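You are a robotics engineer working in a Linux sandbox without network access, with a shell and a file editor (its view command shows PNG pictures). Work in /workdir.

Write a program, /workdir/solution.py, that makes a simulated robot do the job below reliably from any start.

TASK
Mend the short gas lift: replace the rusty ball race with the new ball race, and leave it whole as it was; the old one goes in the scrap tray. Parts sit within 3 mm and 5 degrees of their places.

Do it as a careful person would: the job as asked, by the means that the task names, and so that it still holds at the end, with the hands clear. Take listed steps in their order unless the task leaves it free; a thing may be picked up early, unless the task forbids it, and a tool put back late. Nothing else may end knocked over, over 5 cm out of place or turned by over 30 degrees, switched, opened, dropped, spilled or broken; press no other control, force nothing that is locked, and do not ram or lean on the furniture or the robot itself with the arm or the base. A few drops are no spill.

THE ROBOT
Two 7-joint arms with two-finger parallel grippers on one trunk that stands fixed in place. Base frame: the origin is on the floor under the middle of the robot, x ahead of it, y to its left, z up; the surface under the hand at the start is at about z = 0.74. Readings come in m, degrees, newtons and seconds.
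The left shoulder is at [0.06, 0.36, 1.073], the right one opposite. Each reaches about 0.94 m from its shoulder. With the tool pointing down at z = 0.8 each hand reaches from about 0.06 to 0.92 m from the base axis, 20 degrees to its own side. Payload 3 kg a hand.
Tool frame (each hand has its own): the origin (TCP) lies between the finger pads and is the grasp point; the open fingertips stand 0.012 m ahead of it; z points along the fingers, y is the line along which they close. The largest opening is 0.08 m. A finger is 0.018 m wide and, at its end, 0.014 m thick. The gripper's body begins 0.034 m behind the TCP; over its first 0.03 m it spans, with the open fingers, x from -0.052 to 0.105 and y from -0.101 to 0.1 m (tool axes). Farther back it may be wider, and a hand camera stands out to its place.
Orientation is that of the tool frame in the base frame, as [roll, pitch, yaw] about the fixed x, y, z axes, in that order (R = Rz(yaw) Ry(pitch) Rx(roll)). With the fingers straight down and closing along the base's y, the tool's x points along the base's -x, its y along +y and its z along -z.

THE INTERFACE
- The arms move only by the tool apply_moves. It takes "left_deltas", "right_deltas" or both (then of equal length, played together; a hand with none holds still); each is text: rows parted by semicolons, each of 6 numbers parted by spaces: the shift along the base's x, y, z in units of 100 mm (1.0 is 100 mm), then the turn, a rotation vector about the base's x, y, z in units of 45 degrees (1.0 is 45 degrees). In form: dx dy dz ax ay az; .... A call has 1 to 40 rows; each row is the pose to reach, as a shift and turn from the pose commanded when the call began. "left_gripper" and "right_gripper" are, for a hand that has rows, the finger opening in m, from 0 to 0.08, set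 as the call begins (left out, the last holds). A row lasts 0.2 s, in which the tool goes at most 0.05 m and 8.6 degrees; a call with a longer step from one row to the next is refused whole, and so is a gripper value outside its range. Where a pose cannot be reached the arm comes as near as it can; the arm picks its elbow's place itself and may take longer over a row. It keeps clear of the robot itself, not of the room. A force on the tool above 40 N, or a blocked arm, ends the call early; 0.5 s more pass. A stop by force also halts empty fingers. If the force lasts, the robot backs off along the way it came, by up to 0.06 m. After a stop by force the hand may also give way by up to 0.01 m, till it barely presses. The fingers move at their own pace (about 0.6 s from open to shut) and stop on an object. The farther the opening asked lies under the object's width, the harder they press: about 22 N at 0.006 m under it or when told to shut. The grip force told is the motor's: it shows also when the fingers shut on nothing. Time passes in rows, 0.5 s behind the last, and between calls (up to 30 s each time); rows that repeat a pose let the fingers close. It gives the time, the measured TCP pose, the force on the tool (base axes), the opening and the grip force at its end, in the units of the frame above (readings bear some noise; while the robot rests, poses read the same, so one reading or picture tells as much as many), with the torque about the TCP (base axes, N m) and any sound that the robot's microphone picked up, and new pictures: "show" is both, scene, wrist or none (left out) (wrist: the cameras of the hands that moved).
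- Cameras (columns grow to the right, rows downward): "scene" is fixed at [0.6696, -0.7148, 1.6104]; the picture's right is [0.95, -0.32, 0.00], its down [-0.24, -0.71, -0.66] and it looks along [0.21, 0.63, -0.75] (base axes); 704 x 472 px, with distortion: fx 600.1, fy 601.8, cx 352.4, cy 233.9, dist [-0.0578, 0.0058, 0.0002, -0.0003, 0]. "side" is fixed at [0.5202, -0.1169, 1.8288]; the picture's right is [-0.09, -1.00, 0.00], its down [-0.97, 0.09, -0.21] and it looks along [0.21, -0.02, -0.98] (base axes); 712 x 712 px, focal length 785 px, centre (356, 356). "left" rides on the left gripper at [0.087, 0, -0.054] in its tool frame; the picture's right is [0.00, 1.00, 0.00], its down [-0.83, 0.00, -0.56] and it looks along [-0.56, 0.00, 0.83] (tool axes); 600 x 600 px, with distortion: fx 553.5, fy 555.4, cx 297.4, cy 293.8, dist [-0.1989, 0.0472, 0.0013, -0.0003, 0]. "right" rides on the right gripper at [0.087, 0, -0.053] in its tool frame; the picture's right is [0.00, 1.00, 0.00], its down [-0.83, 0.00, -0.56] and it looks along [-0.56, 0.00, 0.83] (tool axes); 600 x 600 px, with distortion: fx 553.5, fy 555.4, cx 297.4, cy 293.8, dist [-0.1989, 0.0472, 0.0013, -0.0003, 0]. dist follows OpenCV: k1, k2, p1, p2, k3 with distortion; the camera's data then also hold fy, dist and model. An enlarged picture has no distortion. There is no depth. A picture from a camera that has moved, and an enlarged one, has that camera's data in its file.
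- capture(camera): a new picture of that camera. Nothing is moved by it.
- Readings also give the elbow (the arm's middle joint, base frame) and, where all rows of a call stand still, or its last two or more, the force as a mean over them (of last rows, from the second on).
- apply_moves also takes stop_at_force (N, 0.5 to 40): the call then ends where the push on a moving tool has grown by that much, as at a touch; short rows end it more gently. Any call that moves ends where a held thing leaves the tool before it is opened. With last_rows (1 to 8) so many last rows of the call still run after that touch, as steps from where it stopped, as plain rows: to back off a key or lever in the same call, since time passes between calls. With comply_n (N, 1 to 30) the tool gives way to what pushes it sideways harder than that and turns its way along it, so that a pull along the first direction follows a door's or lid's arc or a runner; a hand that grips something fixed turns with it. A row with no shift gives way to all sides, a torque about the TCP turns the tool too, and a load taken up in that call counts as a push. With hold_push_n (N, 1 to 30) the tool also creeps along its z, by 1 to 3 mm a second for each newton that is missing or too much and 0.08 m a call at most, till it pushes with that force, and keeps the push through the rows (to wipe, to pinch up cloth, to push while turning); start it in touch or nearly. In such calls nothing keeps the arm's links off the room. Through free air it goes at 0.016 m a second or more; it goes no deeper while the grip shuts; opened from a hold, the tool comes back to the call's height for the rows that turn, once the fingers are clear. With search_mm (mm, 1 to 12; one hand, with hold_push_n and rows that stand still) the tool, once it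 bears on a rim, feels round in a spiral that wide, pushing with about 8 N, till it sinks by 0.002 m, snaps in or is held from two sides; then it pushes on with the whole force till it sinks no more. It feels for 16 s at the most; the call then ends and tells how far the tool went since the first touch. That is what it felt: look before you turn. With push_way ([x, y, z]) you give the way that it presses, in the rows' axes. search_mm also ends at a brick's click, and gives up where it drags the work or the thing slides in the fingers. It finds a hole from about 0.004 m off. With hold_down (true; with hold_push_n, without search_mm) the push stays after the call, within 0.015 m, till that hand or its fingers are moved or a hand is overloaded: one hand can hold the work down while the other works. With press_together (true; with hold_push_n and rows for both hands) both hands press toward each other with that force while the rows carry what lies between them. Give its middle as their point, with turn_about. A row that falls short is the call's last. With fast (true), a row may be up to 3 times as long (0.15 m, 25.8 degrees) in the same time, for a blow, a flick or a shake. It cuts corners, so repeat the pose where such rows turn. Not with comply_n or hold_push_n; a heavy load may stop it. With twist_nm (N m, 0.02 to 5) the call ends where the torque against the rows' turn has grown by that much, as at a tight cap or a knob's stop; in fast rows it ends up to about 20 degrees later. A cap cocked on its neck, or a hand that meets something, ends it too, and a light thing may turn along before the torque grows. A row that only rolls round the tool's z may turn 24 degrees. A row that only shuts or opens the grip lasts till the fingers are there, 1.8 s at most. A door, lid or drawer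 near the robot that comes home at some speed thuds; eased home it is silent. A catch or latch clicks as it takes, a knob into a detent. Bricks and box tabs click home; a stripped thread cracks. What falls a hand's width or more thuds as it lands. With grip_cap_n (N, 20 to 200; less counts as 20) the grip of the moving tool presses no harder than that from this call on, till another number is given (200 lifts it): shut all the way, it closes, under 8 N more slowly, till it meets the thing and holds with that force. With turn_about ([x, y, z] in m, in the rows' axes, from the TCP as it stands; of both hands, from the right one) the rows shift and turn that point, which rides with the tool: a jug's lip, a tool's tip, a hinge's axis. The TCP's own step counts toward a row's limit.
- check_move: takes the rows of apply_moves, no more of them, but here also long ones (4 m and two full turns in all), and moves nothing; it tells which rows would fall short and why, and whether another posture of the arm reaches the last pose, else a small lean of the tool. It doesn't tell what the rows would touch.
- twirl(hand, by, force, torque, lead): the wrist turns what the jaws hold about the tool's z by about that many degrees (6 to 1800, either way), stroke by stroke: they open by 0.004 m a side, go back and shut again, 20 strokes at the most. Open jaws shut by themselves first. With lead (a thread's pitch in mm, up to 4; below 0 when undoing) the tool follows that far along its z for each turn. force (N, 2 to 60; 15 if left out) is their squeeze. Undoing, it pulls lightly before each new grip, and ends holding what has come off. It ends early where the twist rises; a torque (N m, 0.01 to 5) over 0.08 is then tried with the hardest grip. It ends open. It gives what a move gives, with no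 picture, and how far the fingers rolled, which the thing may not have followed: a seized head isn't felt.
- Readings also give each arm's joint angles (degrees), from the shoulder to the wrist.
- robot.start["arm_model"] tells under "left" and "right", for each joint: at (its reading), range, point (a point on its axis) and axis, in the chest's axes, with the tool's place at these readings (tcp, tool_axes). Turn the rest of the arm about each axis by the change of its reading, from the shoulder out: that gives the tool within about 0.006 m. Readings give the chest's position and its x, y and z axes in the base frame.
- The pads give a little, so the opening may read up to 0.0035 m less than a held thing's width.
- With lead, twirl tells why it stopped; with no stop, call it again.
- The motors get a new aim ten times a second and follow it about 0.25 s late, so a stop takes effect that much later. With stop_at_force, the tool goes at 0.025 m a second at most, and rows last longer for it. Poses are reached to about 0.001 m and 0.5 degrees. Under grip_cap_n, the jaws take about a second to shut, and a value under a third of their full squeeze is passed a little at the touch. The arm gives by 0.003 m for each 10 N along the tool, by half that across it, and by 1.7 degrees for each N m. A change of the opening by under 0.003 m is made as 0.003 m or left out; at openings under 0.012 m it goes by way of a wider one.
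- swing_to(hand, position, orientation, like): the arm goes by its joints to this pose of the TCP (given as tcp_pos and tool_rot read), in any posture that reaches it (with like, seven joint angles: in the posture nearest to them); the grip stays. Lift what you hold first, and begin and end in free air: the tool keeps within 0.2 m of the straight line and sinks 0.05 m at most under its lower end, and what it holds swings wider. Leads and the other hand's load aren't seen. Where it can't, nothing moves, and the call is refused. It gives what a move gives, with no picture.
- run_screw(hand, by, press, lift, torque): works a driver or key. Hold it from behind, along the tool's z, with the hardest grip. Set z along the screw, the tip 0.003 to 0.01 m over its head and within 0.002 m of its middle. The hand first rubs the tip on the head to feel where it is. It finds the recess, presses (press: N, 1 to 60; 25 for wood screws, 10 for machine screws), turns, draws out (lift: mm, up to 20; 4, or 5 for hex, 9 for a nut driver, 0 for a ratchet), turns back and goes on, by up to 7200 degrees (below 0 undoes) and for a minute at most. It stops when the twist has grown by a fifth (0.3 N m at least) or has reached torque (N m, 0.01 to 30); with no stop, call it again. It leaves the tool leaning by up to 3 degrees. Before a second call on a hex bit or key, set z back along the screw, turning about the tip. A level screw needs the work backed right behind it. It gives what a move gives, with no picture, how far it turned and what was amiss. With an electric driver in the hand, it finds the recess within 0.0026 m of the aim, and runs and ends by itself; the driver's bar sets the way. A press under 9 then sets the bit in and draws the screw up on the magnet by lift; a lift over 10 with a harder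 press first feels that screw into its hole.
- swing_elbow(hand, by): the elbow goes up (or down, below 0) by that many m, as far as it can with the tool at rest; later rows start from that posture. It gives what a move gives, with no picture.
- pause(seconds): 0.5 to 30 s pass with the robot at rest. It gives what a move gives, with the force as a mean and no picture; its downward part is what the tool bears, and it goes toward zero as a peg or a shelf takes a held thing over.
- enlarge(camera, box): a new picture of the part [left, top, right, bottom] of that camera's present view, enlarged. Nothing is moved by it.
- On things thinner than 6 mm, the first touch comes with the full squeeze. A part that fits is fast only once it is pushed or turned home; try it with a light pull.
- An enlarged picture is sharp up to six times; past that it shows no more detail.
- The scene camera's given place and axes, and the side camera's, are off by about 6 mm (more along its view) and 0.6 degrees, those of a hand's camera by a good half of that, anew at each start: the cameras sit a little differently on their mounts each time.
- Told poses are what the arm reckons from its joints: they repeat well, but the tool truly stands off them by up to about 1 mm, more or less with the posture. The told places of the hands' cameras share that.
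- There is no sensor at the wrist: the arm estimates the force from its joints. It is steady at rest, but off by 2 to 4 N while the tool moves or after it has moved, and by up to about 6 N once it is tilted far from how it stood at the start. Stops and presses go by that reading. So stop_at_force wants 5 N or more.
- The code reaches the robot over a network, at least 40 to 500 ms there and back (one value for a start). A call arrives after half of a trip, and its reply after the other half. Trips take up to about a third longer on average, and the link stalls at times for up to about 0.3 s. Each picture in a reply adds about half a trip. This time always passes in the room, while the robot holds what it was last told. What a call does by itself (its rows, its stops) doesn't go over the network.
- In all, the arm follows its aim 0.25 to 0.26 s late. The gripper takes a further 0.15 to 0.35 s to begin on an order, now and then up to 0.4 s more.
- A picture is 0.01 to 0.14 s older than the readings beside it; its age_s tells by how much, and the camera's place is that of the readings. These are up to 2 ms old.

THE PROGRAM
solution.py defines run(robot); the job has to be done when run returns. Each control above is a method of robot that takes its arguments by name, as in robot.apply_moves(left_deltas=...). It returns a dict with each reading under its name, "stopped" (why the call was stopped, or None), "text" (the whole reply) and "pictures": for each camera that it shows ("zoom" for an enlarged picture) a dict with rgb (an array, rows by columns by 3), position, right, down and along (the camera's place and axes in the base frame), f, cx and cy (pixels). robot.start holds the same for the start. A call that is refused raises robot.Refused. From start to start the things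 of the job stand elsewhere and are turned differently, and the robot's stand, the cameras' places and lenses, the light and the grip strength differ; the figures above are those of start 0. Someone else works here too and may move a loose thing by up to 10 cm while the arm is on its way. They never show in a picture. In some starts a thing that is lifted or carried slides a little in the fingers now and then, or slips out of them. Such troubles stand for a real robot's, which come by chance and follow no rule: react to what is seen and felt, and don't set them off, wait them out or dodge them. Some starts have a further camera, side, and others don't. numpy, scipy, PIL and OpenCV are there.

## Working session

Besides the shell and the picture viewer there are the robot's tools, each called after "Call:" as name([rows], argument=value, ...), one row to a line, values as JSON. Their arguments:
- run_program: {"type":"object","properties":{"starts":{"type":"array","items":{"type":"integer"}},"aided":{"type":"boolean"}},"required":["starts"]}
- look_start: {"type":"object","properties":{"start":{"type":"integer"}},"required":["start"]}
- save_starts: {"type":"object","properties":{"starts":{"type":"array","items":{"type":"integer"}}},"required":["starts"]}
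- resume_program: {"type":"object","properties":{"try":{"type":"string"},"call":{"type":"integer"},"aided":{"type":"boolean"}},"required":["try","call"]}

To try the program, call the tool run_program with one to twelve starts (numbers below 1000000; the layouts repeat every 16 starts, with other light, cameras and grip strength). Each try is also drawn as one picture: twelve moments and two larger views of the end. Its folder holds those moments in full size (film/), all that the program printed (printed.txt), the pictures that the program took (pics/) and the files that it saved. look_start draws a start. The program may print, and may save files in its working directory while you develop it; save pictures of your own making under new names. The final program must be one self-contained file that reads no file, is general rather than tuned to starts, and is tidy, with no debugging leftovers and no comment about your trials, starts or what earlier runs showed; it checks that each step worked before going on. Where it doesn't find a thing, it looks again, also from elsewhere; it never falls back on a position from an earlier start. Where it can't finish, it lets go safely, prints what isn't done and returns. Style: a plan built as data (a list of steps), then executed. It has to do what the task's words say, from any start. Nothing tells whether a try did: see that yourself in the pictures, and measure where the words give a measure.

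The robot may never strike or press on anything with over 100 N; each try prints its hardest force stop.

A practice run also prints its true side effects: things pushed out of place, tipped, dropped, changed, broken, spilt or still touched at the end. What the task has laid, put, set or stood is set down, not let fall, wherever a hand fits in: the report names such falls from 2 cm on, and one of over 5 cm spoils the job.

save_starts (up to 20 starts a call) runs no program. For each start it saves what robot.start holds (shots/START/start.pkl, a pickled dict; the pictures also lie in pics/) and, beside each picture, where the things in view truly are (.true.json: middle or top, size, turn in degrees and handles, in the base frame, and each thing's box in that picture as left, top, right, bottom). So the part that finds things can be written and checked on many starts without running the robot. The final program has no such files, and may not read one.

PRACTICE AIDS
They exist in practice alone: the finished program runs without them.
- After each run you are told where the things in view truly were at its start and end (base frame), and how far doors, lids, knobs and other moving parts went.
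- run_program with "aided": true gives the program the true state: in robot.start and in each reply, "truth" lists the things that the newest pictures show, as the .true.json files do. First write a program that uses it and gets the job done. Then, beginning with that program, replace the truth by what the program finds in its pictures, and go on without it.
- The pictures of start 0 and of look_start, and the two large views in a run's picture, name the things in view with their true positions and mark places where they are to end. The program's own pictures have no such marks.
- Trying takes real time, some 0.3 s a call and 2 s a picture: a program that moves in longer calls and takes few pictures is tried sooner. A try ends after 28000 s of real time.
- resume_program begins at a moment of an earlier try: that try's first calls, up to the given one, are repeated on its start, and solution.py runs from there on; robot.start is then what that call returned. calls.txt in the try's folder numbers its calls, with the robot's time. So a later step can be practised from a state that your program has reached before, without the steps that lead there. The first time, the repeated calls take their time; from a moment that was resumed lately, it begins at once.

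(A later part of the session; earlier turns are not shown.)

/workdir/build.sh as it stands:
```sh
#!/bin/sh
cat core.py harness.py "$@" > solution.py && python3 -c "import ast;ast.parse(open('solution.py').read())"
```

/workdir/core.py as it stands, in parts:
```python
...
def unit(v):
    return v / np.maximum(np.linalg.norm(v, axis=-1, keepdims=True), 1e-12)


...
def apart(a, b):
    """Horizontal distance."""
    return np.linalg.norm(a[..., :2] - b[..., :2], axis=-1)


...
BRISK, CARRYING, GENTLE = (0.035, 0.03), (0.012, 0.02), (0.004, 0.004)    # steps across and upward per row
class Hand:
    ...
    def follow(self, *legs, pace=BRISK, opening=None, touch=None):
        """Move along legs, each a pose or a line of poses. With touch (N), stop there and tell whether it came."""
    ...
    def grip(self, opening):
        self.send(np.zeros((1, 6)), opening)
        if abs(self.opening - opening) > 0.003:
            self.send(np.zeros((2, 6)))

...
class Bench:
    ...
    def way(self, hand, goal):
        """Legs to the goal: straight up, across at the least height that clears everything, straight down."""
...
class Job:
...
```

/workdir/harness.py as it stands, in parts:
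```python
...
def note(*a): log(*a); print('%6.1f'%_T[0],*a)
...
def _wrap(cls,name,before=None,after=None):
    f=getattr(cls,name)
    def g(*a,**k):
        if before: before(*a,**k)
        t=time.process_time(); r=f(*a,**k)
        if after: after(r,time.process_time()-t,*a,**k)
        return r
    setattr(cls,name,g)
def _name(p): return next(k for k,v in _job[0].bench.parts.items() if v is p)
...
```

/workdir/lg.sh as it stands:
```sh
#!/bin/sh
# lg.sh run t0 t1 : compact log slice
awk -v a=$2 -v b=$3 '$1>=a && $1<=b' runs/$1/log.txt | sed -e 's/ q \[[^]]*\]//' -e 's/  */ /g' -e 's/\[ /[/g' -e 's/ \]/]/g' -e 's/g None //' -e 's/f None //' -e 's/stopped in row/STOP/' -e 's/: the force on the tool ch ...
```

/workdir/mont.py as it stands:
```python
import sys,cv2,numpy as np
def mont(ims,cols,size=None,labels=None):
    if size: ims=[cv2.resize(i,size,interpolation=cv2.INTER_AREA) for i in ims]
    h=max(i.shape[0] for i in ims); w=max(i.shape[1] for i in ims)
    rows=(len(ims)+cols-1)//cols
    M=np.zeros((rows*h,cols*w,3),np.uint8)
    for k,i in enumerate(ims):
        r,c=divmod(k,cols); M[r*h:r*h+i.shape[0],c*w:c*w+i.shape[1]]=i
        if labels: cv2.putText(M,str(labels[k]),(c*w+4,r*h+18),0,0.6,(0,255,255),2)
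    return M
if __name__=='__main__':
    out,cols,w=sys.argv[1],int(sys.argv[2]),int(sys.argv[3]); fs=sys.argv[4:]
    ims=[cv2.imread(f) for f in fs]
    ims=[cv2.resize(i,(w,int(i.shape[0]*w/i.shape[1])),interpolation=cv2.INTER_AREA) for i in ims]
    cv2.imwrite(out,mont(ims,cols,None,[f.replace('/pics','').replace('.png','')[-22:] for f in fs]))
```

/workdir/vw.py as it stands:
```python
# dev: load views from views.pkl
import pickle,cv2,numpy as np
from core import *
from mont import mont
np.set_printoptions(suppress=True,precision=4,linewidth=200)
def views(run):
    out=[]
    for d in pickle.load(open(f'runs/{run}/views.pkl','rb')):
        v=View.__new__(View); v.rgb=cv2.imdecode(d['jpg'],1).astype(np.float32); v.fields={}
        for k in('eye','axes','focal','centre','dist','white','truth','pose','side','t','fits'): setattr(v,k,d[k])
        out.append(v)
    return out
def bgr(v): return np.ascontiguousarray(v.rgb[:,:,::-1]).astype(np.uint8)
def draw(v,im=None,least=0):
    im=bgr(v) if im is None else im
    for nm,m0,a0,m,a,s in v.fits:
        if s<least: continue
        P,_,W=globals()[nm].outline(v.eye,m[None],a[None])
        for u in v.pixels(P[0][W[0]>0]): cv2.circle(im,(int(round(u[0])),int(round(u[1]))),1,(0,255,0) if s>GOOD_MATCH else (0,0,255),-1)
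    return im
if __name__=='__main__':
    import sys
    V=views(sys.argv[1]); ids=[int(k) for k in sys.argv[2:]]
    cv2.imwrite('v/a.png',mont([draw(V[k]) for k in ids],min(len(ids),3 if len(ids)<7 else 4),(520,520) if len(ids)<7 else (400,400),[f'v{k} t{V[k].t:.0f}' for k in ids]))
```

```bash
cd /workdir && cat > fuzz.py <<'EOF'

# ================= dev only: deliberate drops to exercise recovery =================
import os
_n=int(os.getcwd().split('start')[-1]); _rng=np.random.default_rng(_n)
_kinds={0:[('cap','bay','high'),('upper washer','rod','high'),('cap','rod','low')],
        1:[('tube','bay','topple'),('new race','rod','near')],
        2:[('top washer','bay','near'),('rusty race','tray','high'),('cap','rod','near')],
        3:[('cap','bay','flip'),('tube','rod','high')],
        4:[('tube','bay','high'),('rusty race','tray','near'),('top washer','rod','over')],
        5:[('cap','bay','topple'),('upper washer','bay','near'),('tube','rod','over')]}
_todo=list(_kinds[_n%6])
_putplace=[None]
_wrap(Job,'put',before=lambda j,h,pl:_putplace.__setitem__(0,pl))
_travel=Job.travel
def _drop_travel(j,hand,goal,opening=None):
    t=next((t for t in _todo if hand.load and t[0]==_name(hand.load) and t[1]==_putplace[0]),None)
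    if not t: return _travel(j,hand,goal,opening)
    _todo.remove(t); mode=t[2]; b=j.bench
    _,line,_=b.way(hand,goal); d=apart(line,b.lift)
    want={'over':_rng.uniform(0,.008),'near':_rng.uniform(.015,.04),'high':_rng.uniform(.04,.06)}.get(mode,9)
    k=np.abs(d-want).argmin() if want<9 else d.argmax()
    at=line[k].copy()
    if want<9: at[:2]=b.lift[:2]+unit(line[d.argmax(),:2]-b.lift[:2])*want; at[2]=max(at[2],line[d.argmin(),2])
    hand.follow(line[0],line[:k+1] if k else line[0],at,pace=CARRYING)
    if mode in('topple','flip','low'):
        at[2]+=0.06 if mode!='flip' else 0.1
        hand.follow(at); at[4]-={'topple':50 if t[0]=='tube' else 70,'flip':70,'low':30}[mode]; hand.follow(at)
    else:
        at[4]+=_rng.uniform(-6,6); at[5]+=_rng.uniform(-4,4); hand.follow(at)
    note('DROP',t,(at[:3]-b.lift).round(3))
    part,hand.load=hand.load,None; hand.grip(2*part.shape.radius+0.012); hand.load=part; hand.grip(0)
Job.travel=_drop_travel
EOF
./build.sh fuzz.py
```

```text
(no output)
```

Call:
run_program(starts=[102,103,104,105,106,107,108,109,110,111,112,113], aided=true)

```text
start 102: the program ran to its end; ended at 655 s after 281 calls; force stops 0; side effects: gl cap on the floor; picture: runs/011_start102/film.png
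truly, at the start (base frame, m): ball race middle [0.764, -0.176, 0.752], turned -168.0 degrees; outer tube middle [0.665, -0.025, 0.852], turned -90.0 degrees; thrust washer middle [0.665, -0.025, 0.908], turned -90.0 degrees; retaining cap middle [0.665, -0.025, 0.92], turned -90.0 degrees; scrap tray top [0.725, 0.175, 0.744], turned -90.0 degrees; scrap tray middle [0.725, 0.175, 0.753], turned -90.0 degrees
truly, at the end (base frame, m): ball race middle [0.665, -0.025, 0.89], turned 145.0 degrees; outer tube middle [0.664, -0.025, 0.852], turned -90.0 degrees; thrust washer middle [0.665, -0.025, 0.908], turned -128.0 degrees; retaining cap middle [0.717, -0.441, 0.011], turned 166.0 degrees; rusty ball race middle [0.723, 0.175, 0.748], turned -90.0 degrees; scrap tray top [0.725, 0.175, 0.744], turned -90.0 degrees
  60.0 DROP ('cap', 'bay', 'high') [ 0.005 -0.056  0.219]
  62.8 SETBACK the part slipped out of the fingers
  68.3 found cap [ 0.5361 -0.2902  0.7461] [ 0.  0. -1.] 5s
 321.8 DROP ('upper washer', 'rod', 'high') [ 0.017 -0.048  0.218]
 324.4 SETBACK the part slipped out of the fingers
 330.1 found upper washer [ 0.6453 -0.1001  0.7441] [0. 0. 1.] 1s
 449.1 DROP ('cap', 'rod', 'low') [ 0.026 -0.279  0.108]
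 451.8 SETBACK the part slipped out of the fingers
 624.9 found cap [0.7335 0.1251 0.7521] [-0.    0.98 -0.19] 135s
 624.9 STUCK no hand can get at the part
Could not set the cap on the rod: no hand can get at the part.
Not done: set the cap on the rod; press the cap home; see that the rusty race is still in the tray
 654.4 end cpu 173

start 103: the program ran to its end; ended at 480 s after 235 calls; force stops 0; side effects: none; picture: runs/011_start103/film.png
truly, at the start (base frame, m): ball race middle [0.726, -0.222, 0.752], turned 147.0 degrees; outer tube middle [0.665, -0.075, 0.852], turned -90.0 degrees; thrust washer middle [0.665, -0.075, 0.908], turned -90.0 degrees; retaining cap middle [0.665, -0.075, 0.92], turned -90.0 degrees; scrap tray top [0.725, 0.125, 0.744], turned -90.0 degrees
truly, at the end (base frame, m): ball race middle [0.665, -0.075, 0.89], turned -123.0 degrees; outer tube middle [0.664, -0.075, 0.852], turned -91.0 degrees; thrust washer middle [0.665, -0.075, 0.908], turned -90.0 degrees; retaining cap middle [0.665, -0.075, 0.92], turned -157.0 degrees; rusty ball race middle [0.723, 0.125, 0.748], turned -90.0 degrees; scrap tray top [0.725, 0.125, 0.744], turned -90.0 degrees
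 120.6 SETBACK the arm did not get where it was sent
 216.6 DROP ('new race', 'rod', 'near') [ 0.014 -0.034  0.219]
 219.5 SETBACK the part slipped out of the fingers
 260.9 found new race [ 0.7982 -0.5979  0.7531] [0. 0. 1.] 8s
 276.3 SETBACK a finger met something
 324.6 SETBACK the part is not where it was
 339.3 found new race [ 0.6651 -0.0742  0.8893] [0. 0. 1.] 4s
 475.0 found rusty race [0.723  0.1263 0.7469] [0. 0. 1.] 1s
The gas lift is whole again with the new race; the rusty one is in the scrap tray.
 479.4 end cpu 44

start 104: the program ran to its end; ended at 75 s after 37 calls; force stops 0; side effects: none; picture: runs/011_start104/film.png
truly, at the start (base frame, m): ball race middle [0.833, -0.07, 0.752], turned 105.0 degrees; outer tube middle [0.715, 0.075, 0.852], turned -90.0 degrees; thrust washer middle [0.715, 0.075, 0.908], turned -90.0 degrees; retaining cap middle [0.715, 0.075, 0.92], turned -90.0 degrees; scrap tray top [0.775, 0.275, 0.744], turned -90.0 degrees
truly, at the end (base frame, m): ball race middle [0.833, -0.07, 0.752], turned 105.0 degrees; outer tube middle [0.715, 0.075, 0.852], turned -90.0 degrees; thrust washer middle [0.715, 0.075, 0.908], turned -90.0 degrees; retaining cap middle [0.894, 0.083, 0.747], turned -62.0 degrees; scrap tray top [0.775, 0.275, 0.744], turned -90.0 degrees
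  58.2 SETBACK the part slipped out of the fingers
  66.5 found cap [0.8978 0.0843 0.7473] [ 0.  0. -1.] 4s
  66.5 STUCK no hand can get at the part
Could not pull the cap off: no hand can get at the part.
Not done: pull the cap off; take the top washer off; take the outer tube off; take the upper washer off; put the rusty race in the scrap tray; fit the new race; fit the upper washer; fit the outer tube; fit the top washer; set the cap on the rod; press the cap home; see that the rusty race is still in the tray
  75.0 end cpu 9

start 105: the program ran to its end; ended at 352 s after 147 calls; force stops 0; side effects: none; picture: runs/011_start105/film.png
truly, at the start (base frame, m): ball race middle [0.865, -0.133, 0.752], turned -21.0 degrees; outer tube middle [0.665, 0.025, 0.852], turned -90.0 degrees; thrust washer middle [0.665, 0.025, 0.908], turned -90.0 degrees; retaining cap middle [0.665, 0.025, 0.92], turned -90.0 degrees; scrap tray top [0.725, 0.225, 0.744], turned -90.0 degrees; scrap tray middle [0.725, 0.225, 0.753], turned -90.0 degrees
truly, at the end (base frame, m): rubber buffer middle [0.665, 0.025, 0.867], turned -90.0 degrees; thrust washer middle [0.665, 0.025, 0.882], turned -90.0 degrees; ball race middle [0.865, -0.133, 0.752], turned -21.0 degrees; thrust washer middle [0.794, -0.07, 0.749], turned -20.0 degrees; outer tube middle [0.8, 0.062, 0.793], turned -90.0 degrees; thrust washer middle [0.642, 0.142, 0.743], turned -136.0 degrees; retaining cap middle [0.687, -0.259, 0.747], turned -74.0 degrees; rusty ball race middle [0.665, 0.025, 0.89], turned -90.0 degrees; scrap tray top [0.725, 0.225, 0.744], turned -90.0 degrees
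  65.2 SETBACK the arm did not get where it was sent
 157.3 SETBACK the part slipped out of the fingers
 165.8 found upper washer [0.8023 0.0106 0.7448] [0. 0. 1.] 1s
 174.5 SETBACK the part is not where it was
 209.1 found upper washer [0.8021 0.0108 0.7452] [0. 0. 1.] 8s
 229.9 SETBACK the part slipped out of the fingers
 253.1 found upper washer [ 0.7956 -0.0657  0.7467] [-0.04  0.39  0.92] 13s
 269.9 SETBACK a finger met something
 293.8 SETBACK a finger met something
 309.1 SETBACK a finger met something
 330.0 SETBACK a finger met something
 346.7 SETBACK a finger met something
 346.7 STUCK a finger met something
Could not take the upper washer off: a finger met something.
Not done: take the upper washer off; put the rusty race in the scrap tray; fit the new race; fit the upper washer; fit the outer tube; fit the top washer; set the cap on the rod; press the cap home; see that the rusty race is still in the tray
 351.9 end cpu 45

start 106: the program ran to its end; ended at 171 s after 81 calls; force stops 0; side effects: gl tube is still touched; picture: runs/011_start106/film.png
truly, at the start (base frame, m): ball race middle [0.747, -0.281, 0.752], turned 67.0 degrees; outer tube middle [0.665, -0.125, 0.852], turned -90.0 degrees; thrust washer middle [0.665, -0.125, 0.908], turned -90.0 degrees; retaining cap middle [0.665, -0.125, 0.92], turned -90.0 degrees; scrap tray top [0.725, 0.075, 0.744], turned -90.0 degrees; scrap tray middle [0.725, 0.075, 0.753], turned -90.0 degrees
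truly, at the end (base frame, m): rubber buffer middle [0.665, -0.125, 0.867], turned -90.0 degrees; thrust washer middle [0.665, -0.125, 0.882], turned -90.0 degrees; ball race middle [0.747, -0.281, 0.752], turned 67.0 degrees; thrust washer middle [0.665, -0.125, 0.897], turned -90.0 degrees; outer tube middle [0.813, -0.051, 0.824], turned -46.0 degrees; thrust washer middle [0.688, -0.42, 0.743], turned -112.0 degrees; retaining cap middle [0.639, -0.004, 0.747], turned -34.0 degrees; rusty ball race middle [0.665, -0.125, 0.89], turned -90.0 degrees; scrap tray top [0.725, 0.075, 0.744], turned -90.0 degrees; scrap tray middle [0.725, 0.075, 0.753], turned -90.0 degrees; leaflet middle [1.126, -0.144, 0.873], turned -103.0 degrees
 105.5 DROP ('tube', 'bay', 'high') [ 0.042 -0.003  0.312]
 108.4 SETBACK the part slipped out of the fingers
 113.8 found tube [0.9205 0.1782 0.764 ] [-0.98 -0.18 -0.01] 12s
 170.4 STUCK there is no room on the table
Could not take the outer tube off: there is no room on the table.
Not done: take the outer tube off; take the upper washer off; put the rusty race in the scrap tray; fit the new race; fit the upper washer; fit the outer tube; fit the top washer; set the cap on the rod; press the cap home; see that the rusty race is still in the tray
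 170.4 STUCK there is no room on the table
Could not take the hands away: there is no room on the table.
 170.4 end cpu 33

start 107: the program ran to its end; ended at 168 s after 84 calls; force stops 0; side effects: none; picture: runs/011_start107/film.png
truly, at the start (base frame, m): ball race middle [0.822, -0.276, 0.755], turned -70.0 degrees; outer tube middle [0.665, -0.075, 0.852], turned -90.0 degrees; thrust washer middle [0.665, -0.075, 0.908], turned -90.0 degrees; retaining cap middle [0.665, -0.075, 0.92], turned -90.0 degrees; scrap tray top [0.725, 0.125, 0.744], turned -90.0 degrees; scrap tray middle [0.725, 0.125, 0.753], turned -90.0 degrees
truly, at the end (base frame, m): rubber buffer middle [0.665, -0.075, 0.867], turned -90.0 degrees; thrust washer middle [0.665, -0.075, 0.882], turned -90.0 degrees; ball race middle [0.822, -0.276, 0.755], turned -70.0 degrees; thrust washer middle [0.763, -0.446, 0.743], turned -92.0 degrees; outer tube middle [0.784, -0.101, 0.793], turned -90.0 degrees; thrust washer middle [0.688, -0.373, 0.743], turned -90.0 degrees; retaining cap middle [0.641, 0.045, 0.747], turned -119.0 degrees; rusty ball race middle [0.665, -0.075, 0.89], turned -90.0 degrees; scrap tray top [0.725, 0.125, 0.744], turned -90.0 degrees
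  61.4 SETBACK the arm did not get where it was sent
 151.0 DROP ('upper washer', 'bay', 'near') [ 0.009 -0.026  0.22 ]
 153.6 SETBACK the part slipped out of the fingers
 159.1 found upper washer [ 0.7007 -0.0828  0.7579] [0.02 1.   0.05] 4s
 159.1 STUCK no hand can get at the part
Could not take the upper washer off: no hand can get at the part.
Not done: take the upper washer off; put the rusty race in the scrap tray; fit the new race; fit the upper washer; fit the outer tube; fit the top washer; set the cap on the rod; press the cap home; see that the rusty race is still in the tray
 167.7 end cpu 17

start 108: the program ran to its end; ended at 177 s after 82 calls; force stops 0; side effects: gl cap on the floor; picture: runs/011_start108/film.png
truly, at the start (base frame, m): ball race middle [0.856, -0.183, 0.752], turned 88.0 degrees; outer tube middle [0.665, -0.025, 0.852], turned -90.0 degrees; thrust washer middle [0.665, -0.025, 0.908], turned -90.0 degrees; retaining cap middle [0.665, -0.025, 0.92], turned -90.0 degrees; scrap tray top [0.725, 0.175, 0.744], turned -90.0 degrees
truly, at the end (base frame, m): ball race middle [0.856, -0.183, 0.752], turned 88.0 degrees; outer tube middle [0.665, -0.025, 0.852], turned -90.0 degrees; thrust washer middle [0.665, -0.025, 0.908], turned -90.0 degrees; retaining cap middle [0.335, 0.118, 0.011], turned 140.0 degrees; scrap tray top [0.725, 0.175, 0.744], turned -90.0 degrees
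  50.1 DROP ('cap', 'bay', 'high') [-0.009  0.041  0.219]
  52.4 SETBACK the part slipped out of the fingers
 164.3 found cap [0.6908 0.1873 0.7478] [ 0.99 -0.    0.1 ] 63s
 164.3 STUCK no hand can get at the part
Could not pull the cap off: no hand can get at the part.
Not done: pull the cap off; take the top washer off; take the outer tube off; take the upper washer off; put the rusty race in the scrap tray; fit the new race; fit the upper washer; fit the outer tube; fit the top washer; set the cap on the rod; press the cap home; see that the rusty race is still in the tray
 176.7 end cpu 68

start 109: the program ran to its end; ended at 410 s after 209 calls; force stops 0; side effects: none; picture: runs/011_start109/film.png
truly, at the start (base frame, m): ball race middle [0.752, -0.096, 0.752], turned -84.0 degrees; outer tube middle [0.665, 0.025, 0.852], turned -90.0 degrees; thrust washer middle [0.665, 0.025, 0.908], turned -90.0 degrees; retaining cap middle [0.665, 0.025, 0.92], turned -90.0 degrees; scrap tray top [0.725, 0.225, 0.744], turned -90.0 degrees; scrap tray middle [0.725, 0.225, 0.753], turned -90.0 degrees
truly, at the end (base frame, m): ball race middle [0.665, 0.025, 0.89], turned -175.0 degrees; outer tube middle [0.665, 0.024, 0.852], turned -90.0 degrees; thrust washer middle [0.665, 0.025, 0.908], turned -136.0 degrees; retaining cap middle [0.665, 0.025, 0.92], turned -76.0 degrees; rusty ball race middle [0.723, 0.225, 0.748], turned -91.0 degrees; scrap tray top [0.725, 0.225, 0.744], turned -90.0 degrees
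 109.4 SETBACK the arm did not get where it was sent
 214.2 DROP ('new race', 'rod', 'near') [ 0.017 -0.024  0.22 ]
 216.6 SETBACK the part slipped out of the fingers
 234.8 found new race [ 0.8373 -0.2573  0.7455] [0. 0. 1.] 5s
 405.8 found rusty race [0.7222 0.2261 0.748 ] [0. 0. 1.] 1s
The gas lift is whole again with the new race; the rusty one is in the scrap tray.
 409.9 end cpu 34

start 110: the program ran to its end; ended at 417 s after 204 calls; force stops 0; side effects: gl race old was dropped, not set down; picture: runs/011_start110/film.png
truly, at the start (base frame, m): ball race middle [0.773, -0.195, 0.752], turned -112.0 degrees; outer tube middle [0.665, -0.025, 0.852], turned -90.0 degrees; thrust washer middle [0.665, -0.025, 0.908], turned -90.0 degrees; retaining cap middle [0.665, -0.025, 0.92], turned -90.0 degrees; scrap tray top [0.725, 0.175, 0.744], turned -90.0 degrees
truly, at the end (base frame, m): rubber buffer middle [0.665, -0.025, 0.867], turned -88.0 degrees; thrust washer middle [0.665, -0.025, 0.882], turned -88.0 degrees; ball race middle [0.773, -0.195, 0.752], turned -112.0 degrees; thrust washer middle [0.767, -0.324, 0.743], turned -111.0 degrees; outer tube middle [0.799, -0.036, 0.793], turned -91.0 degrees; thrust washer middle [0.687, -0.324, 0.743], turned 136.0 degrees; retaining cap middle [0.64, 0.093, 0.747], turned -120.0 degrees; rusty ball race middle [0.134, -0.098, 0.05], turned 127.0 degrees; scrap tray top [0.725, 0.175, 0.744], turned -90.0 degrees
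  79.7 DROP ('top washer', 'bay', 'near') [ 0.002 -0.028  0.22 ]
  82.1 SETBACK the part slipped out of the fingers
  87.4 found top washer [ 0.7509 -0.2067  0.7531] [0. 0. 1.] 2s
 190.3 DROP ('rusty race', 'tray', 'high') [0.016 0.052 0.219]
 192.9 SETBACK the part slipped out of the fingers
 397.7 STUCK the part is nowhere to be seen
Could not put the rusty race in the scrap tray: the part is nowhere to be seen.
Not done: put the rusty race in the scrap tray; fit the new race; fit the upper washer; fit the outer tube; fit the top washer; set the cap on the rod; press the cap home; see that the rusty race is still in the tray
 416.6 end cpu 145

start 111: the program ran to its end; ended at 308 s after 149 calls; force stops 0; side effects: none; picture: runs/011_start111/film.png
truly, at the start (base frame, m): ball race middle [0.867, -0.19, 0.752], turned -77.0 degrees; outer tube middle [0.665, -0.025, 0.852], turned -90.0 degrees; thrust washer middle [0.665, -0.025, 0.908], turned -90.0 degrees; retaining cap middle [0.665, -0.025, 0.92], turned -90.0 degrees; scrap tray top [0.725, 0.175, 0.744], turned -90.0 degrees; scrap tray middle [0.725, 0.175, 0.753], turned -90.0 degrees
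truly, at the end (base frame, m): rubber buffer middle [0.665, -0.025, 0.867], turned -90.0 degrees; thrust washer middle [0.665, -0.025, 0.882], turned -90.0 degrees; ball race middle [0.665, -0.025, 0.89], turned -80.0 degrees; thrust washer middle [0.665, -0.025, 0.897], turned -79.0 degrees; outer tube middle [0.936, -0.034, 0.765], turned -79.0 degrees; thrust washer middle [0.687, -0.325, 0.743], turned -90.0 degrees; retaining cap middle [0.639, 0.093, 0.747], turned -120.0 degrees; rusty ball race middle [0.724, 0.175, 0.748], turned -90.0 degrees; scrap tray top [0.725, 0.175, 0.744], turned -90.0 degrees
  57.2 SETBACK the arm did not get where it was sent
 263.9 DROP ('tube', 'rod', 'high') [ 0.041 -0.009  0.311]
 266.3 SETBACK the part slipped out of the fingers
 297.8 found tube [ 0.9226 -0.0326  0.7785] [ 0.98  0.17 -0.05] 26s
 297.8 STUCK no hand can get at the part
Could not fit the outer tube: no hand can get at the part.
Not done: fit the outer tube; fit the top washer; set the cap on the rod; press the cap home; see that the rusty race is still in the tray
 307.7 end cpu 47

start 112: the program ran to its end; ended at 149 s after 78 calls; force stops 0; side effects: none; picture: runs/011_start112/film.png
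truly, at the start (base frame, m): ball race middle [0.882, -0.292, 0.752], turned 151.0 degrees; outer tube middle [0.665, -0.125, 0.852], turned -90.0 degrees; thrust washer middle [0.665, -0.125, 0.908], turned -90.0 degrees; retaining cap middle [0.665, -0.125, 0.92], turned -90.0 degrees; scrap tray top [0.725, 0.075, 0.744], turned -90.0 degrees; scrap tray middle [0.725, 0.075, 0.753], turned -90.0 degrees
truly, at the end (base frame, m): rubber buffer middle [0.665, -0.125, 0.867], turned -90.0 degrees; thrust washer middle [0.665, -0.125, 0.882], turned -90.0 degrees; ball race middle [0.9, -0.292, 0.752], turned 141.0 degrees; thrust washer middle [0.665, -0.125, 0.897], turned -90.0 degrees; outer tube middle [0.817, -0.162, 0.765], turned 2.0 degrees; thrust washer middle [0.688, -0.419, 0.743], turned -135.0 degrees; retaining cap middle [0.64, -0.005, 0.747], turned -45.0 degrees; rusty ball race middle [0.665, -0.125, 0.89], turned -90.0 degrees; scrap tray top [0.725, 0.075, 0.744], turned -90.0 degrees
  98.0 DROP ('tube', 'bay', 'high') [ 0.055 -0.009  0.312]
 100.7 SETBACK the part slipped out of the fingers
 105.9 found tube [ 0.8296 -0.2899  0.7749] [-0.97 -0.25  0.  ] 6s
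 129.8 SETBACK the part slipped out of the fingers
 139.5 found tube [ 0.8171 -0.1638  0.7666] [-0.01  1.   -0.03] 6s
 139.5 STUCK no hand can get at the part
Could not take the outer tube off: no hand can get at the part.
Not done: take the outer tube off; take the upper washer off; put the rusty race in the scrap tray; fit the new race; fit the upper washer; fit the outer tube; fit the top washer; set the cap on the rod; press the cap home; see that the rusty race is still in the tray
 149.2 end cpu 23

start 113: the program ran to its end; ended at 611 s after 252 calls; force stops 0; side effects: none; picture: runs/011_start113/film.png
truly, at the start (base frame, m): ball race middle [0.796, -0.126, 0.752], turned 70.0 degrees; outer tube middle [0.665, 0.025, 0.852], turned -90.0 degrees; thrust washer middle [0.665, 0.025, 0.908], turned -90.0 degrees; retaining cap middle [0.665, 0.025, 0.92], turned -90.0 degrees; scrap tray top [0.772, 0.065, 0.744], turned 98.0 degrees
truly, at the end (base frame, m): ball race middle [0.665, 0.025, 0.89], turned 63.0 degrees; outer tube middle [0.665, 0.024, 0.852], turned -90.0 degrees; thrust washer middle [0.77, -0.276, 0.743], turned -112.0 degrees; retaining cap middle [0.688, -0.259, 0.747], turned -75.0 degrees; rusty ball race middle [0.769, 0.082, 0.748], turned -2.0 degrees; scrap tray top [0.772, 0.065, 0.744], turned 98.0 degrees
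  71.9 SETBACK the arm did not get where it was sent
 177.7 DROP ('upper washer', 'bay', 'near') [ 0.004 -0.026  0.22 ]
 180.8 SETBACK the part slipped out of the fingers
 186.8 found upper washer [ 0.7643 -0.2719  0.7517] [ 0.03 -0.    1.  ] 2s
 218.8 SETBACK the part is not where it was
 234.8 found upper washer [ 0.7216 -0.0948  0.7602] [0.55 0.84 0.  ] 2s
 315.7 SETBACK the part would not go down
 321.6 SETBACK the part slipped out of the fingers
 332.1 found upper washer [ 0.7785 -0.363   0.7435] [0. 0. 1.] 1s
 498.5 DROP ('tube', 'rod', 'over') [0.    0.    0.312]
 501.8 SETBACK the part slipped out of the fingers
 507.5 found tube [0.6679 0.0236 0.8509] [0. 0. 1.] 3s
 570.8 SETBACK the arm did not get where it was sent
 573.3 SETBACK the arm did not get where it was sent
 575.8 SETBACK the arm did not get where it was sent
 578.4 SETBACK the arm did not get where it was sent
 580.9 SETBACK the arm did not get where it was sent
 583.4 SETBACK the arm did not get where it was sent
 585.9 SETBACK the arm did not get where it was sent
 588.4 SETBACK the arm did not get where it was sent
 588.4 STUCK the arm did not get where it was sent
Could not fit the top washer: the arm did not get where it was sent.
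Not done: fit the top washer; set the cap on the rod; press the cap home; see that the rusty race is still in the tray
 610.3 end cpu 52
```

```bash
cd /workdir && echo 104; ./lg.sh 011_start104 50 60 130 | tail -5; echo 105; ./lg.sh 011_start105 150 310 140 | grep -E "plan|STOP|SETB|m 0\.[5-9]" | head -30; echo 106; ./lg.sh 011_start106 113 171 140 | grep -E "plan|STOP|SETB|PUT|m 0\.[4-9]| n [0-9][0-9]" | head -30
```

```text
104
 54.6 PUT cap bay bay [0.736 -0.212 0.74]
 54.6 fit v11 CAP [0.7155 0.0757 0.9465] [-0. -0. 1.] m 0.56 d [0.5 0.5 -0.6] col [0.79 -0.09 -0.98] TRUE retaining cap err [0.5 0
 58.2 r n 30 [0.7223 -0.0258 0.9076] [180. 5. -150.] F [2.6, 1.1, 1.1] w 0.0 STOP 10 (right hand): the held thing left the tool; t
 58.2 SETBACK the part slipped out of the fingers
 59.6 r n 1 g 0.01 [0.7222 -0.0257 0.9077] [180. 5. -150.] F [2.7, 0.7, -0.1] w 0.0099 
105
 154.3 fit v24 WASHER [0.6653 0.0238 0.9427] [-0. 0. 1.] m 0.69 d [-0.1 -0.4 -1.1] col [0.05 -0.11 -0.14] TRUE thrust washer err [0.3 -1.2 0
 157.3 r n 31 [0.6934 -0.0525 0.9262] [-180. -3. -176.] F [0.1, 2.4, -0.7] w 0.0 STOP 8 (right hand): the held thing left the tool; the comm
 157.3 SETBACK the part slipped out of the fingers
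 165.8 fit v26 WASHER [0.8023 0.0106 0.7448] [0. 0. 1.] m 0.77 d [6.5 1.3 -5.4] col [0.05 -0.09 -0.01] TRUE thrust washer err [0.3 3.6 1.8] 
 165.8 plan upper washer bay right [0.8023 0.0106 0.7564 -105. -50. 0.] 0.0s
 174.5 fit v27 WASHER [0.8021 0.0057 0.7439] [0. 0. 1.] m 0.77 d [-0.2 -4.9 -0.9] col [0.04 -0.07 -0.67] TRUE thrust washer err [0.1 -1.3 0.
 174.5 fit v27 WASHER [0.8021 0.0057 0.7439] [0. 0. 1.] m 0.77 d [-0.2 -4.9 -0.9] col [0.04 -0.07 -0.67] TRUE thrust washer err [0.1 -1.3 0.
 174.5 fit v27 WASHER [0.8021 0.0057 0.7439] [0. 0. 1.] m 0.77 d [-0.2 -5.3 -6.3] col [0.04 -0.07 -0.67] TRUE thrust washer err [0.1 -1.3 0.
 174.5 SETBACK the part is not where it was
 193.8 fit v29 WASHER [0.692 -0.0001 0.7516] [0.45 0.89 0.01] m 0.50 d [-6.9 -12.9 -8.6] col [-0.31 0.31 -0.63] TRUE thrust washer err [-110
 209.1 fit v33 WASHER [0.8021 0.0108 0.7452] [0. 0. 1.] m 0.77 d [6.2 3.5 -5.] col [0.05 -0.09 -0.08] TRUE thrust washer err [0.1 3.8 2.2] t
 209.1 plan upper washer bay right [0.8021 0.0108 0.7568 -105. -50. 0.] 0.0s
 217.9 fit v34 WASHER [0.8022 0.006 0.7437] [0. 0. 1.] m 0.81 d [0.1 -4.8 -1.5] col [0.04 -0.07 -0.61] TRUE thrust washer err [0.2 -1. 0.7] 
 217.9 plan upper washer bay right [0.8022 0.006 0.7553 -105. -50. 0.] 0.0s
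 226.4 fit v35 WASHER [0.8014 0.0058 0.7787] [-0. -0. 1.] m 0.67 d [-0.6 0.3 0.3] col [0.03 -0.05 -0.46] TRUE thrust washer err [-0.6 -1.2 0
 229.9 r n 25 [0.7891 -0.0964 0.7917] [-180. -46. 81.] F [-0.2, 3.1, 0.9] w 0.0 STOP 10 (right hand): the held thing left the tool; the comm
 229.9 SETBACK the part slipped out of the fingers
 253.1 plan upper washer bay right [0.7956 -0.0657 0.7537 -99.4011 -20. 0.] 0.1s
 265.6 fit v43 WASHER [0.7941 -0.0716 0.7495] [0.04 0.46 0.89] m 0.64 d [-1.5 -5.9 2.7] col [0.01 0. 0.08] TRUE thrust washer err [0.1 -1.6 
 265.6 plan upper washer bay right [0.7941 -0.0716 0.7556 -95.1579 -20. 0.] 0.1s
 269.9 r n 13 f 7 [0.7939 -0.0708 0.7632] [-180. -20. 85.] F [-4.0, 0.2, 0.7] w 0.038 STOP 13 (right hand) touch
 269.9 SETBACK a finger met something
 272.9 plan upper washer bay right [0.7941 -0.0716 0.7543 99.8421 5. 0.] 0.2s
 283.4 fit v44 WASHER [0.7934 -0.0696 0.7501] [0. 0.46 0.89] m 0.54 d [-0.7 2. 0.6] col [0.05 -0.09 -0.26] TRUE thrust washer err [-0.6 0.4 
 283.4 plan upper washer bay right [0.7934 -0.0696 0.7559 59.768 15. 0.] 0.2s
 289.6 fit v45 WASHER [0.7944 -0.0693 0.7497] [0. 0.46 0.89] m 0.55 d [1. 0.4 -0.4] col [0.05 -0.1 -0.33] TRUE thrust washer err [0.4 0.7 0.
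 289.6 plan upper washer bay right [0.7944 -0.0693 0.7555 59.768 15. 0.] 0.1s
 293.8 r n 12 f 7 [0.7944 -0.069 0.7628] [-180. 15. -120.] F [-0.9, 1.3, 0.0] w 0.038 STOP 12 (right hand) touch
 293.8 SETBACK a finger met something
 296.8 plan upper washer bay right [0.7944 -0.0693 0.7551 -75.232 -10. 0.] 0.2s
106
 113.8 fit v21 TUBE [0.9029 0.1672 0.7771] [0.97 0.22 -0.07] m 0.40 d [32.4 10.3 6.9] col [0.02 -0.02 -1.04] TRUE outer tube err [-14.1 -7.8
 113.8 fit v22 TUBE [0.9187 0.1779 0.7638] [0.98 0.21 -0.05] m 0.48 d [-19.4 13.2 -6.4] col [0.03 -0.02 -1.06] TRUE outer tube err [1.7 2.9 
 113.8 fit v22 TUBE [0.9191 0.1782 0.7633] [0.98 0.21 -0.05] m 0.48 d [-19. 13.5 -6.9] col [0.03 -0.02 -1.06] TRUE outer tube err [2.1 3.2 -
 113.8 fit v22 TUBE [0.9201 0.1779 0.7644] [-0.98 -0.18 -0.01] m 0.60 d [-18. 13.2 -5.8] col [0.02 -0.01 -1.06] TRUE outer tube err [3.1 2.9
 113.8 fit v22 TUBE [0.9205 0.1782 0.764] [-0.98 -0.18 -0.01] m 0.60 d [-17.6 13.5 -6.2] col [0.03 -0.01 -1.06] TRUE outer tube err [3.5 3.2
 113.8 plan tube bay left [0.8763 0.17 0.7636 -4.3866 25. 0.] 0.0s
 129.8 r n 11 [0.4493 -0.3802 1.1499] [180. 0. 180.] F [-0.4, -0.2, -0.4] w 0.0799 
 135.0 l n 20 g 0.0679 [0.8761 0.17 0.8031] [180. 25. 176.] F [-0.2, 4.1, 0.2] w 0.068 
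 135.0 fit v23 TUBE [0.9192 0.1757 0.7654] [-0.98 -0.18 -0.01] m 0.64 d [-1.4 -2.5 1.4] col [0.04 -0.02 -1.43] TRUE outer tube err [2.2 0.7 
 135.0 plan tube bay left [0.875 0.1675 0.765 -4.3866 25. 0.] 0.1s
 138.9 l n 12 f 7 [0.8754 0.1673 0.7657] [180. 25. 176.] F [2.1, 2.8, 0.5] w 0.068 
 143.4 PUT tube bay bay [0.8 -0.132 0.74]
 153.9 l n 37 [0.8033 -0.1293 0.8736] [-152. -65. -105.] F [1.9, 1.1, 1.9] w 0.0494 
 153.9 fit v25 TUBE [0.8083 -0.1563 0.8288] [-0.08 0.5 0.86] m 0.40 d [5. -3.3 -6.5] col [0.01 0.02 -0.5] TRUE outer tube err [-4.7 -25.3 4.
 159.3 l n 12 f 6 [0.8025 -0.13 0.8461] [-153. -65. -105.] F [1.8, 1.2, 2.4] w 0.0494 STOP 11 (left hand) touch
 164.1 l n 14 [0.8024 -0.0492 0.8733] [-152. -66. -105.] F [2.1, 1.0, 0.8] w 0.0494 
 169.3 l n 12 f 6 [0.8037 -0.0503 0.846] [-153. -65. -105.] F [1.8, 1.1, 2.3] w 0.0494 STOP 11 (left hand) touch
 170.4 PUT tube bay bay None
```

```bash
cd /workdir && echo 112; ./lg.sh 011_start112 105 131 140 | grep -E "plan|STOP|SETB|PUT|m 0\.[5-9]| n " | head -20; echo 113; awk '$1>=562 && $1<=574' runs/011_start113/log.txt | sed -e 's/  */ /g' | cut -c1-170 | head -12; ./lg.sh 011_start113 205 322 140 | grep -E "plan|STOP|SETB|PUT" | head -24; grep -n "" runs/011_start113/calls.txt | sed -n 236,238p | cut -c1-600
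```

```text
112
 105.9 r n 7 g 0.08 [0.5692 -0.0999 1.1003] [180. 0. -180.] F [-0.2, -1.6, -1.0] w 0.0796 
 105.9 fit v21 TUBE [0.8296 -0.2897 0.7751] [0.97 0.23 -0.03] m 0.59 d [32.5 -6.1 4.5] col [0.06 -0.09 -1.13] TRUE outer tube err [-0.4 0.3 
 105.9 fit v21 TUBE [0.8296 -0.2897 0.7752] [0.97 0.23 -0.03] m 0.59 d [32.5 -6.2 4.5] col [0.06 -0.09 -1.13] TRUE outer tube err [-0.4 0.3 
 105.9 fit v21 TUBE [0.8077 -0.273 0.7724] [-0. 0.95 -0.3] m 0.52 d [10.6 10.5 1.8] col [0.12 -0.2 -0.92] TRUE outer tube err [-22.3 17. -0.
 105.9 fit v21 TUBE [0.8296 -0.2899 0.7749] [-0.97 -0.25 0.] m 0.60 d [32.5 -6.3 4.2] col [0.06 -0.09 -1.13] TRUE outer tube err [-0.4 0.1 1
 105.9 fit v21 TUBE [0.7903 -0.2733 0.7716] [0. -0.95 0.3] m 0.58 d [-6.8 10.3 0.9] col [0.12 -0.21 -0.67] TRUE outer tube err [-39.7 16.7 -
 105.9 plan tube bay right [0.786 -0.3011 0.775 14.4645 10. 0.] 0.1s
 116.1 r n 15 g 0.0679 [0.7863 -0.3008 0.8143] [-180. 10. -166.] F [-1.2, 1.7, 1.8] w 0.0677 
 116.1 fit v22 TUBE [0.831 -0.2903 0.7733] [-0.97 -0.25 -0.] m 0.62 d [1.4 -0.4 -1.5] col [0.06 -0.11 -1.18] TRUE outer tube err [1. -0.3 0.
 116.1 plan tube bay right [0.7875 -0.3018 0.7732 14.7202 10. 0.] 0.1s
 119.8 r n 12 f 7 [0.7878 -0.3021 0.7732] [180. 10. -165.] F [-2.9, 0.0, -0.4] w 0.0677 
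 121.5 r n 1 g 0.0 [0.7877 -0.3022 0.7734] [180. 10. -165.] F [-2.5, 0.8, 0.5] w 0.0493 
 122.5 r n 2 [0.7876 -0.3022 0.7734] [180. 10. -165.] F [-3.3, 1.0, 0.1] w 0.0493 
 124.0 r n 5 [0.7877 -0.3018 0.8086] [-180. 10. -165.] F [-2.2, 1.4, -2.6] w 0.0493 
 124.0 PUT tube bay bay [0.8 -0.148 0.74]
 124.0 fit v23 TUBE [0.8317 -0.2905 0.8066] [-0.97 -0.26 0.03] m 0.51 d [0.5 -0.2 -1.9] col [0.02 -0.02 -1.35] TRUE outer tube err [1.7 -0.5
 129.8 r n 31 [0.798 -0.1788 0.8735] [-180. -51. 103.] F [-1.8, -1.2, 0.0] w 0.0029 STOP 24 (right hand): the held thing left the tool; the 
 129.8 SETBACK the part slipped out of the fingers
 131.0 r n 1 g 0.0129 [0.7978 -0.1789 0.8737] [-180. -51. 103.] F [-1.9, 0.5, 0.5] w 0.013 
113
 562.3 r n 5 g None f None [ 0.7674 -0.2774 0.7885] [-180. 0. -180.] F [-0.9, -0.1, -1.6] w 0.0242 q [ 149 -67 -128 81 -57 60 33] 
 562.3 PUT top washer rod bay [ 0.768 -0.276 0.74 ]
 562.3 fit v73 WASHER [ 0.7676 -0.2771 0.7792] [-0. 0. 1.] m 0.64 d [0.2 0.3 0.8] col [ 0.05 -0.11 -0.21] TRUE thrust washer err [-0.4 -0.1 0.2] tilt 0 0.4s
 570.8 r n 33 g None f None [0.6699 0.0121 0.9574] [-180. 0. -180.] F [-0.9, -0.9, -0.8] w 0.0242 q [164 -76 -93 79 -76 90 62] 
 570.8 SETBACK the arm did not get where it was sent
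 570.8 PUT top washer rod bay [ 0.768 -0.276 0.74 ]
 570.8 fit v74 WASHER [0.67 0.0119 0.9468] [-0. 0. 1.] m 0.60 d [-0.2 -0.4 -1.3] col [ 0.05 -0.11 -0.25] TRUE thrust washer err [-0. -0.1 -0.2] tilt 0 0.4s
 573.3 r n 4 g None f None [0.6692 0.0129 0.9601] [-180. -0. -180.] F [-0.4, -0.3, -0.5] w 0.0242 q [164 -78 -90 79 -79 92 63] 
 573.3 SETBACK the arm did not get where it was sent
 573.3 PUT top washer rod bay [ 0.768 -0.276 0.74 ]
 573.3 fit v75 WASHER [0.6693 0.013 0.9497] [0. 0. 1.] m 0.59 d [0.1 0.3 0.2] col [ 0.05 -0.1 -0.2 ] TRUE thrust washer err [0.3 0. 0.7] tilt 0 0.4s
 208.2 plan upper washer bay right [0.7685 -0.2748 0.7553 -105. -10. 0.] 0.1s
 213.3 plan upper washer bay right [0.7686 -0.2747 0.7558 -105. -40. 0.] 0.1s
 218.8 SETBACK the part is not where it was
 234.8 plan upper washer bay right [0.7216 -0.0948 0.7617 236.6758 -50. 0.] 0.1s
 249.8 plan upper washer bay right [0.7217 -0.0942 0.7624 236.6758 -50. 0.] 0.2s
 259.4 PUT upper washer bay bay [0.72 -0.324 0.7398]
 283.1 r n 12 f 6 [0.719 -0.3261 0.7555] [-178. 22. -105.] F [1.3, 0.3, -0.9] w 0.0247 STOP 10 (right hand) touch
 294.4 r n 12 f 6 [0.6221 -0.1024 0.7555] [-178. 22. -90.] F [0.2, -1.0, -0.9] w 0.0247 STOP 10 (right hand) touch
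 303.9 r n 12 f 6 [0.6231 -0.2305 0.7557] [-178. 22. -90.] F [-0.6, -1.3, 0.0] w 0.0247 STOP 10 (right hand) touch
 315.7 SETBACK the part would not go down
 315.7 PUT upper washer bay bay [0.8 -0.34 0.74]
 321.6 r n 13 [0.7992 -0.3408 0.7826] [-178. 22. -135.] F [-0.5, 0.2, -1.0] w 0.0 STOP 13 (right hand): the held thing left the tool; the co
 321.6 SETBACK the part slipped out of the fingers
236:236 578.4 s apply_moves
237:237 578.8 s enlarge
238:238 580.9 s apply_moves
```

```bash
cd /workdir && ./lg.sh 011_start106 139 160 170 | grep -E "fit" | cut -c1-150; echo; ./lg.sh 011_start113 249 284 170 | grep -E "fit| n [0-9][0-9]" | cut -c1-150;  python3 vw.py 011_start106 23 24 25; cp v/a.png v/b.png; python3 vw.py 011_start105 27 43 44; python3 mont.py v/c.png 1 1300 v/b.png v/a.png
```

```text
 143.4 fit v24 TUBE [0.9259 0.1704 0.7948] [-0.99 -0.06 0.12] m 0.39 d [6.5 -5.9 -5.9] col [0.07 -0.08 -1.7] TRUE outer tube err [0.9 7.4 -5.2] tilt 9
 143.4 fit v24 TUBE [0.9202 0.1712 0.7752] [-0.86 -0.07 0.5] m 0.28 d [6.5 -5.5 -3.7] col [0.06 -0.07 -1.68] 0.4s
 143.4 fit v24 TUBE [0.92 0.1712 0.8164] [-0.95 -0.06 -0.3] m 0.21 d [6.5 -5.5 -5.9] col [0.07 -0.08 -1.71] 0.4s
 143.4 fit v24 TUBE [0.9043 0.1737 0.7622] [-0.67 -0.11 0.74] m 0.17 d [6.5 -4.2 -0.7] col [0.04 -0.06 -1.55] 0.4s
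 143.4 fit v24 TUBE [0.9027 0.1718 0.8405] [-0.62 -0.07 -0.79] m 0.15 d [5.1 -6.1 2.3] col [0.07 -0.09 -1.73] 0.4s
 153.9 fit v25 TUBE [0.8018 -0.1381 0.8257] [0.05 0.16 0.99] m 0.39 d [1.2 -6.5 -3.] col [0.01 0.03 -0.57] TRUE outer tube err [-11.2 -7.1 1.7] tilt 1
 153.9 fit v25 TUBE [0.8083 -0.1563 0.8288] [-0.08 0.5 0.86] m 0.40 d [5. -3.3 -6.5] col [0.01 0.02 -0.5] TRUE outer tube err [-4.7 -25.3 4.8] tilt 12
 153.9 fit v25 TUBE [0.8022 -0.1166 0.8296] [0.01 -0.27 0.96] m 0.24 d [6.5 -6.4 -4.] col [0.01 0.03 -0.58] 0.5s
 153.9 fit v25 TUBE [0.8087 -0.1697 0.8456] [-0.11 0.75 0.65] m 0.23 d [5.8 -1.2 -5.9] col [0.01 0.01 -0.28] 0.4s
 153.9 fit v25 TUBE [0.7908 -0.0943 0.8441] [0.3 -0.77 0.56] m 0.10 d [1. 0.2 -4.4] col [0.01 0.02 -0.62] 0.5s

 249.8 fit v35 WASHER [0.7217 -0.0942 0.7609] [0.55 0.84 0.] m 0.61 d [0.1 0.6 0.7] col [0.05 -0.09 -0.41] TRUE thrust washer err [0.7 0.8 -0.1] tilt 
 254.4 r n 12 f 7 [0.7215 -0.0942 0.7625] [180. -50. 57.] F [-0.6, 0.4, 2.8] w 0.0384 
 259.4 fit v36 WASHER [0.7218 -0.0932 0.796] [-0.57 -0.82 0.01] m 0.57 d [0.3 0.3 0.1] col [0.02 -0.02 -0.14] TRUE thrust washer err [0.8 0.8 1.] tilt
 269.5 r n 40 [0.7194 -0.2702 0.7868] [-179. 5. -158.] F [-0.4, 0.2, -0.9] w 0.0247 
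 273.1 r n 13 [0.7191 -0.3231 0.7826] [-178. 22. 135.] F [-0.4, 0.8, -1.9] w 0.0247 
 273.1 fit v37 WASHER [0.7205 -0.3238 0.7831] [0.22 -0.22 0.95] m 0.61 d [0.5 0.1 1.3] col [0.01 -0.03 -0.28] TRUE thrust washer err [-0.5 1.2 0.1] ti
 279.1 r n 20 [0.72 -0.3252 0.7824] [-178. 22. -105.] F [0.5, 0.3, -0.2] w 0.0247 
 279.1 fit v38 WASHER [0.722 -0.3233 0.7829] [0.09 0.3 0.95] m 0.56 d [2.1 0.3 0.] col [0.01 -0.05 -0.27] TRUE thrust washer err [1. -0.3 -0.1] tilt 1
 283.1 r n 12 f 6 [0.719 -0.3261 0.7555] [-178. 22. -105.] F [1.3, 0.3, -0.9] w 0.0247 STOP 10 (right hand) touch
```

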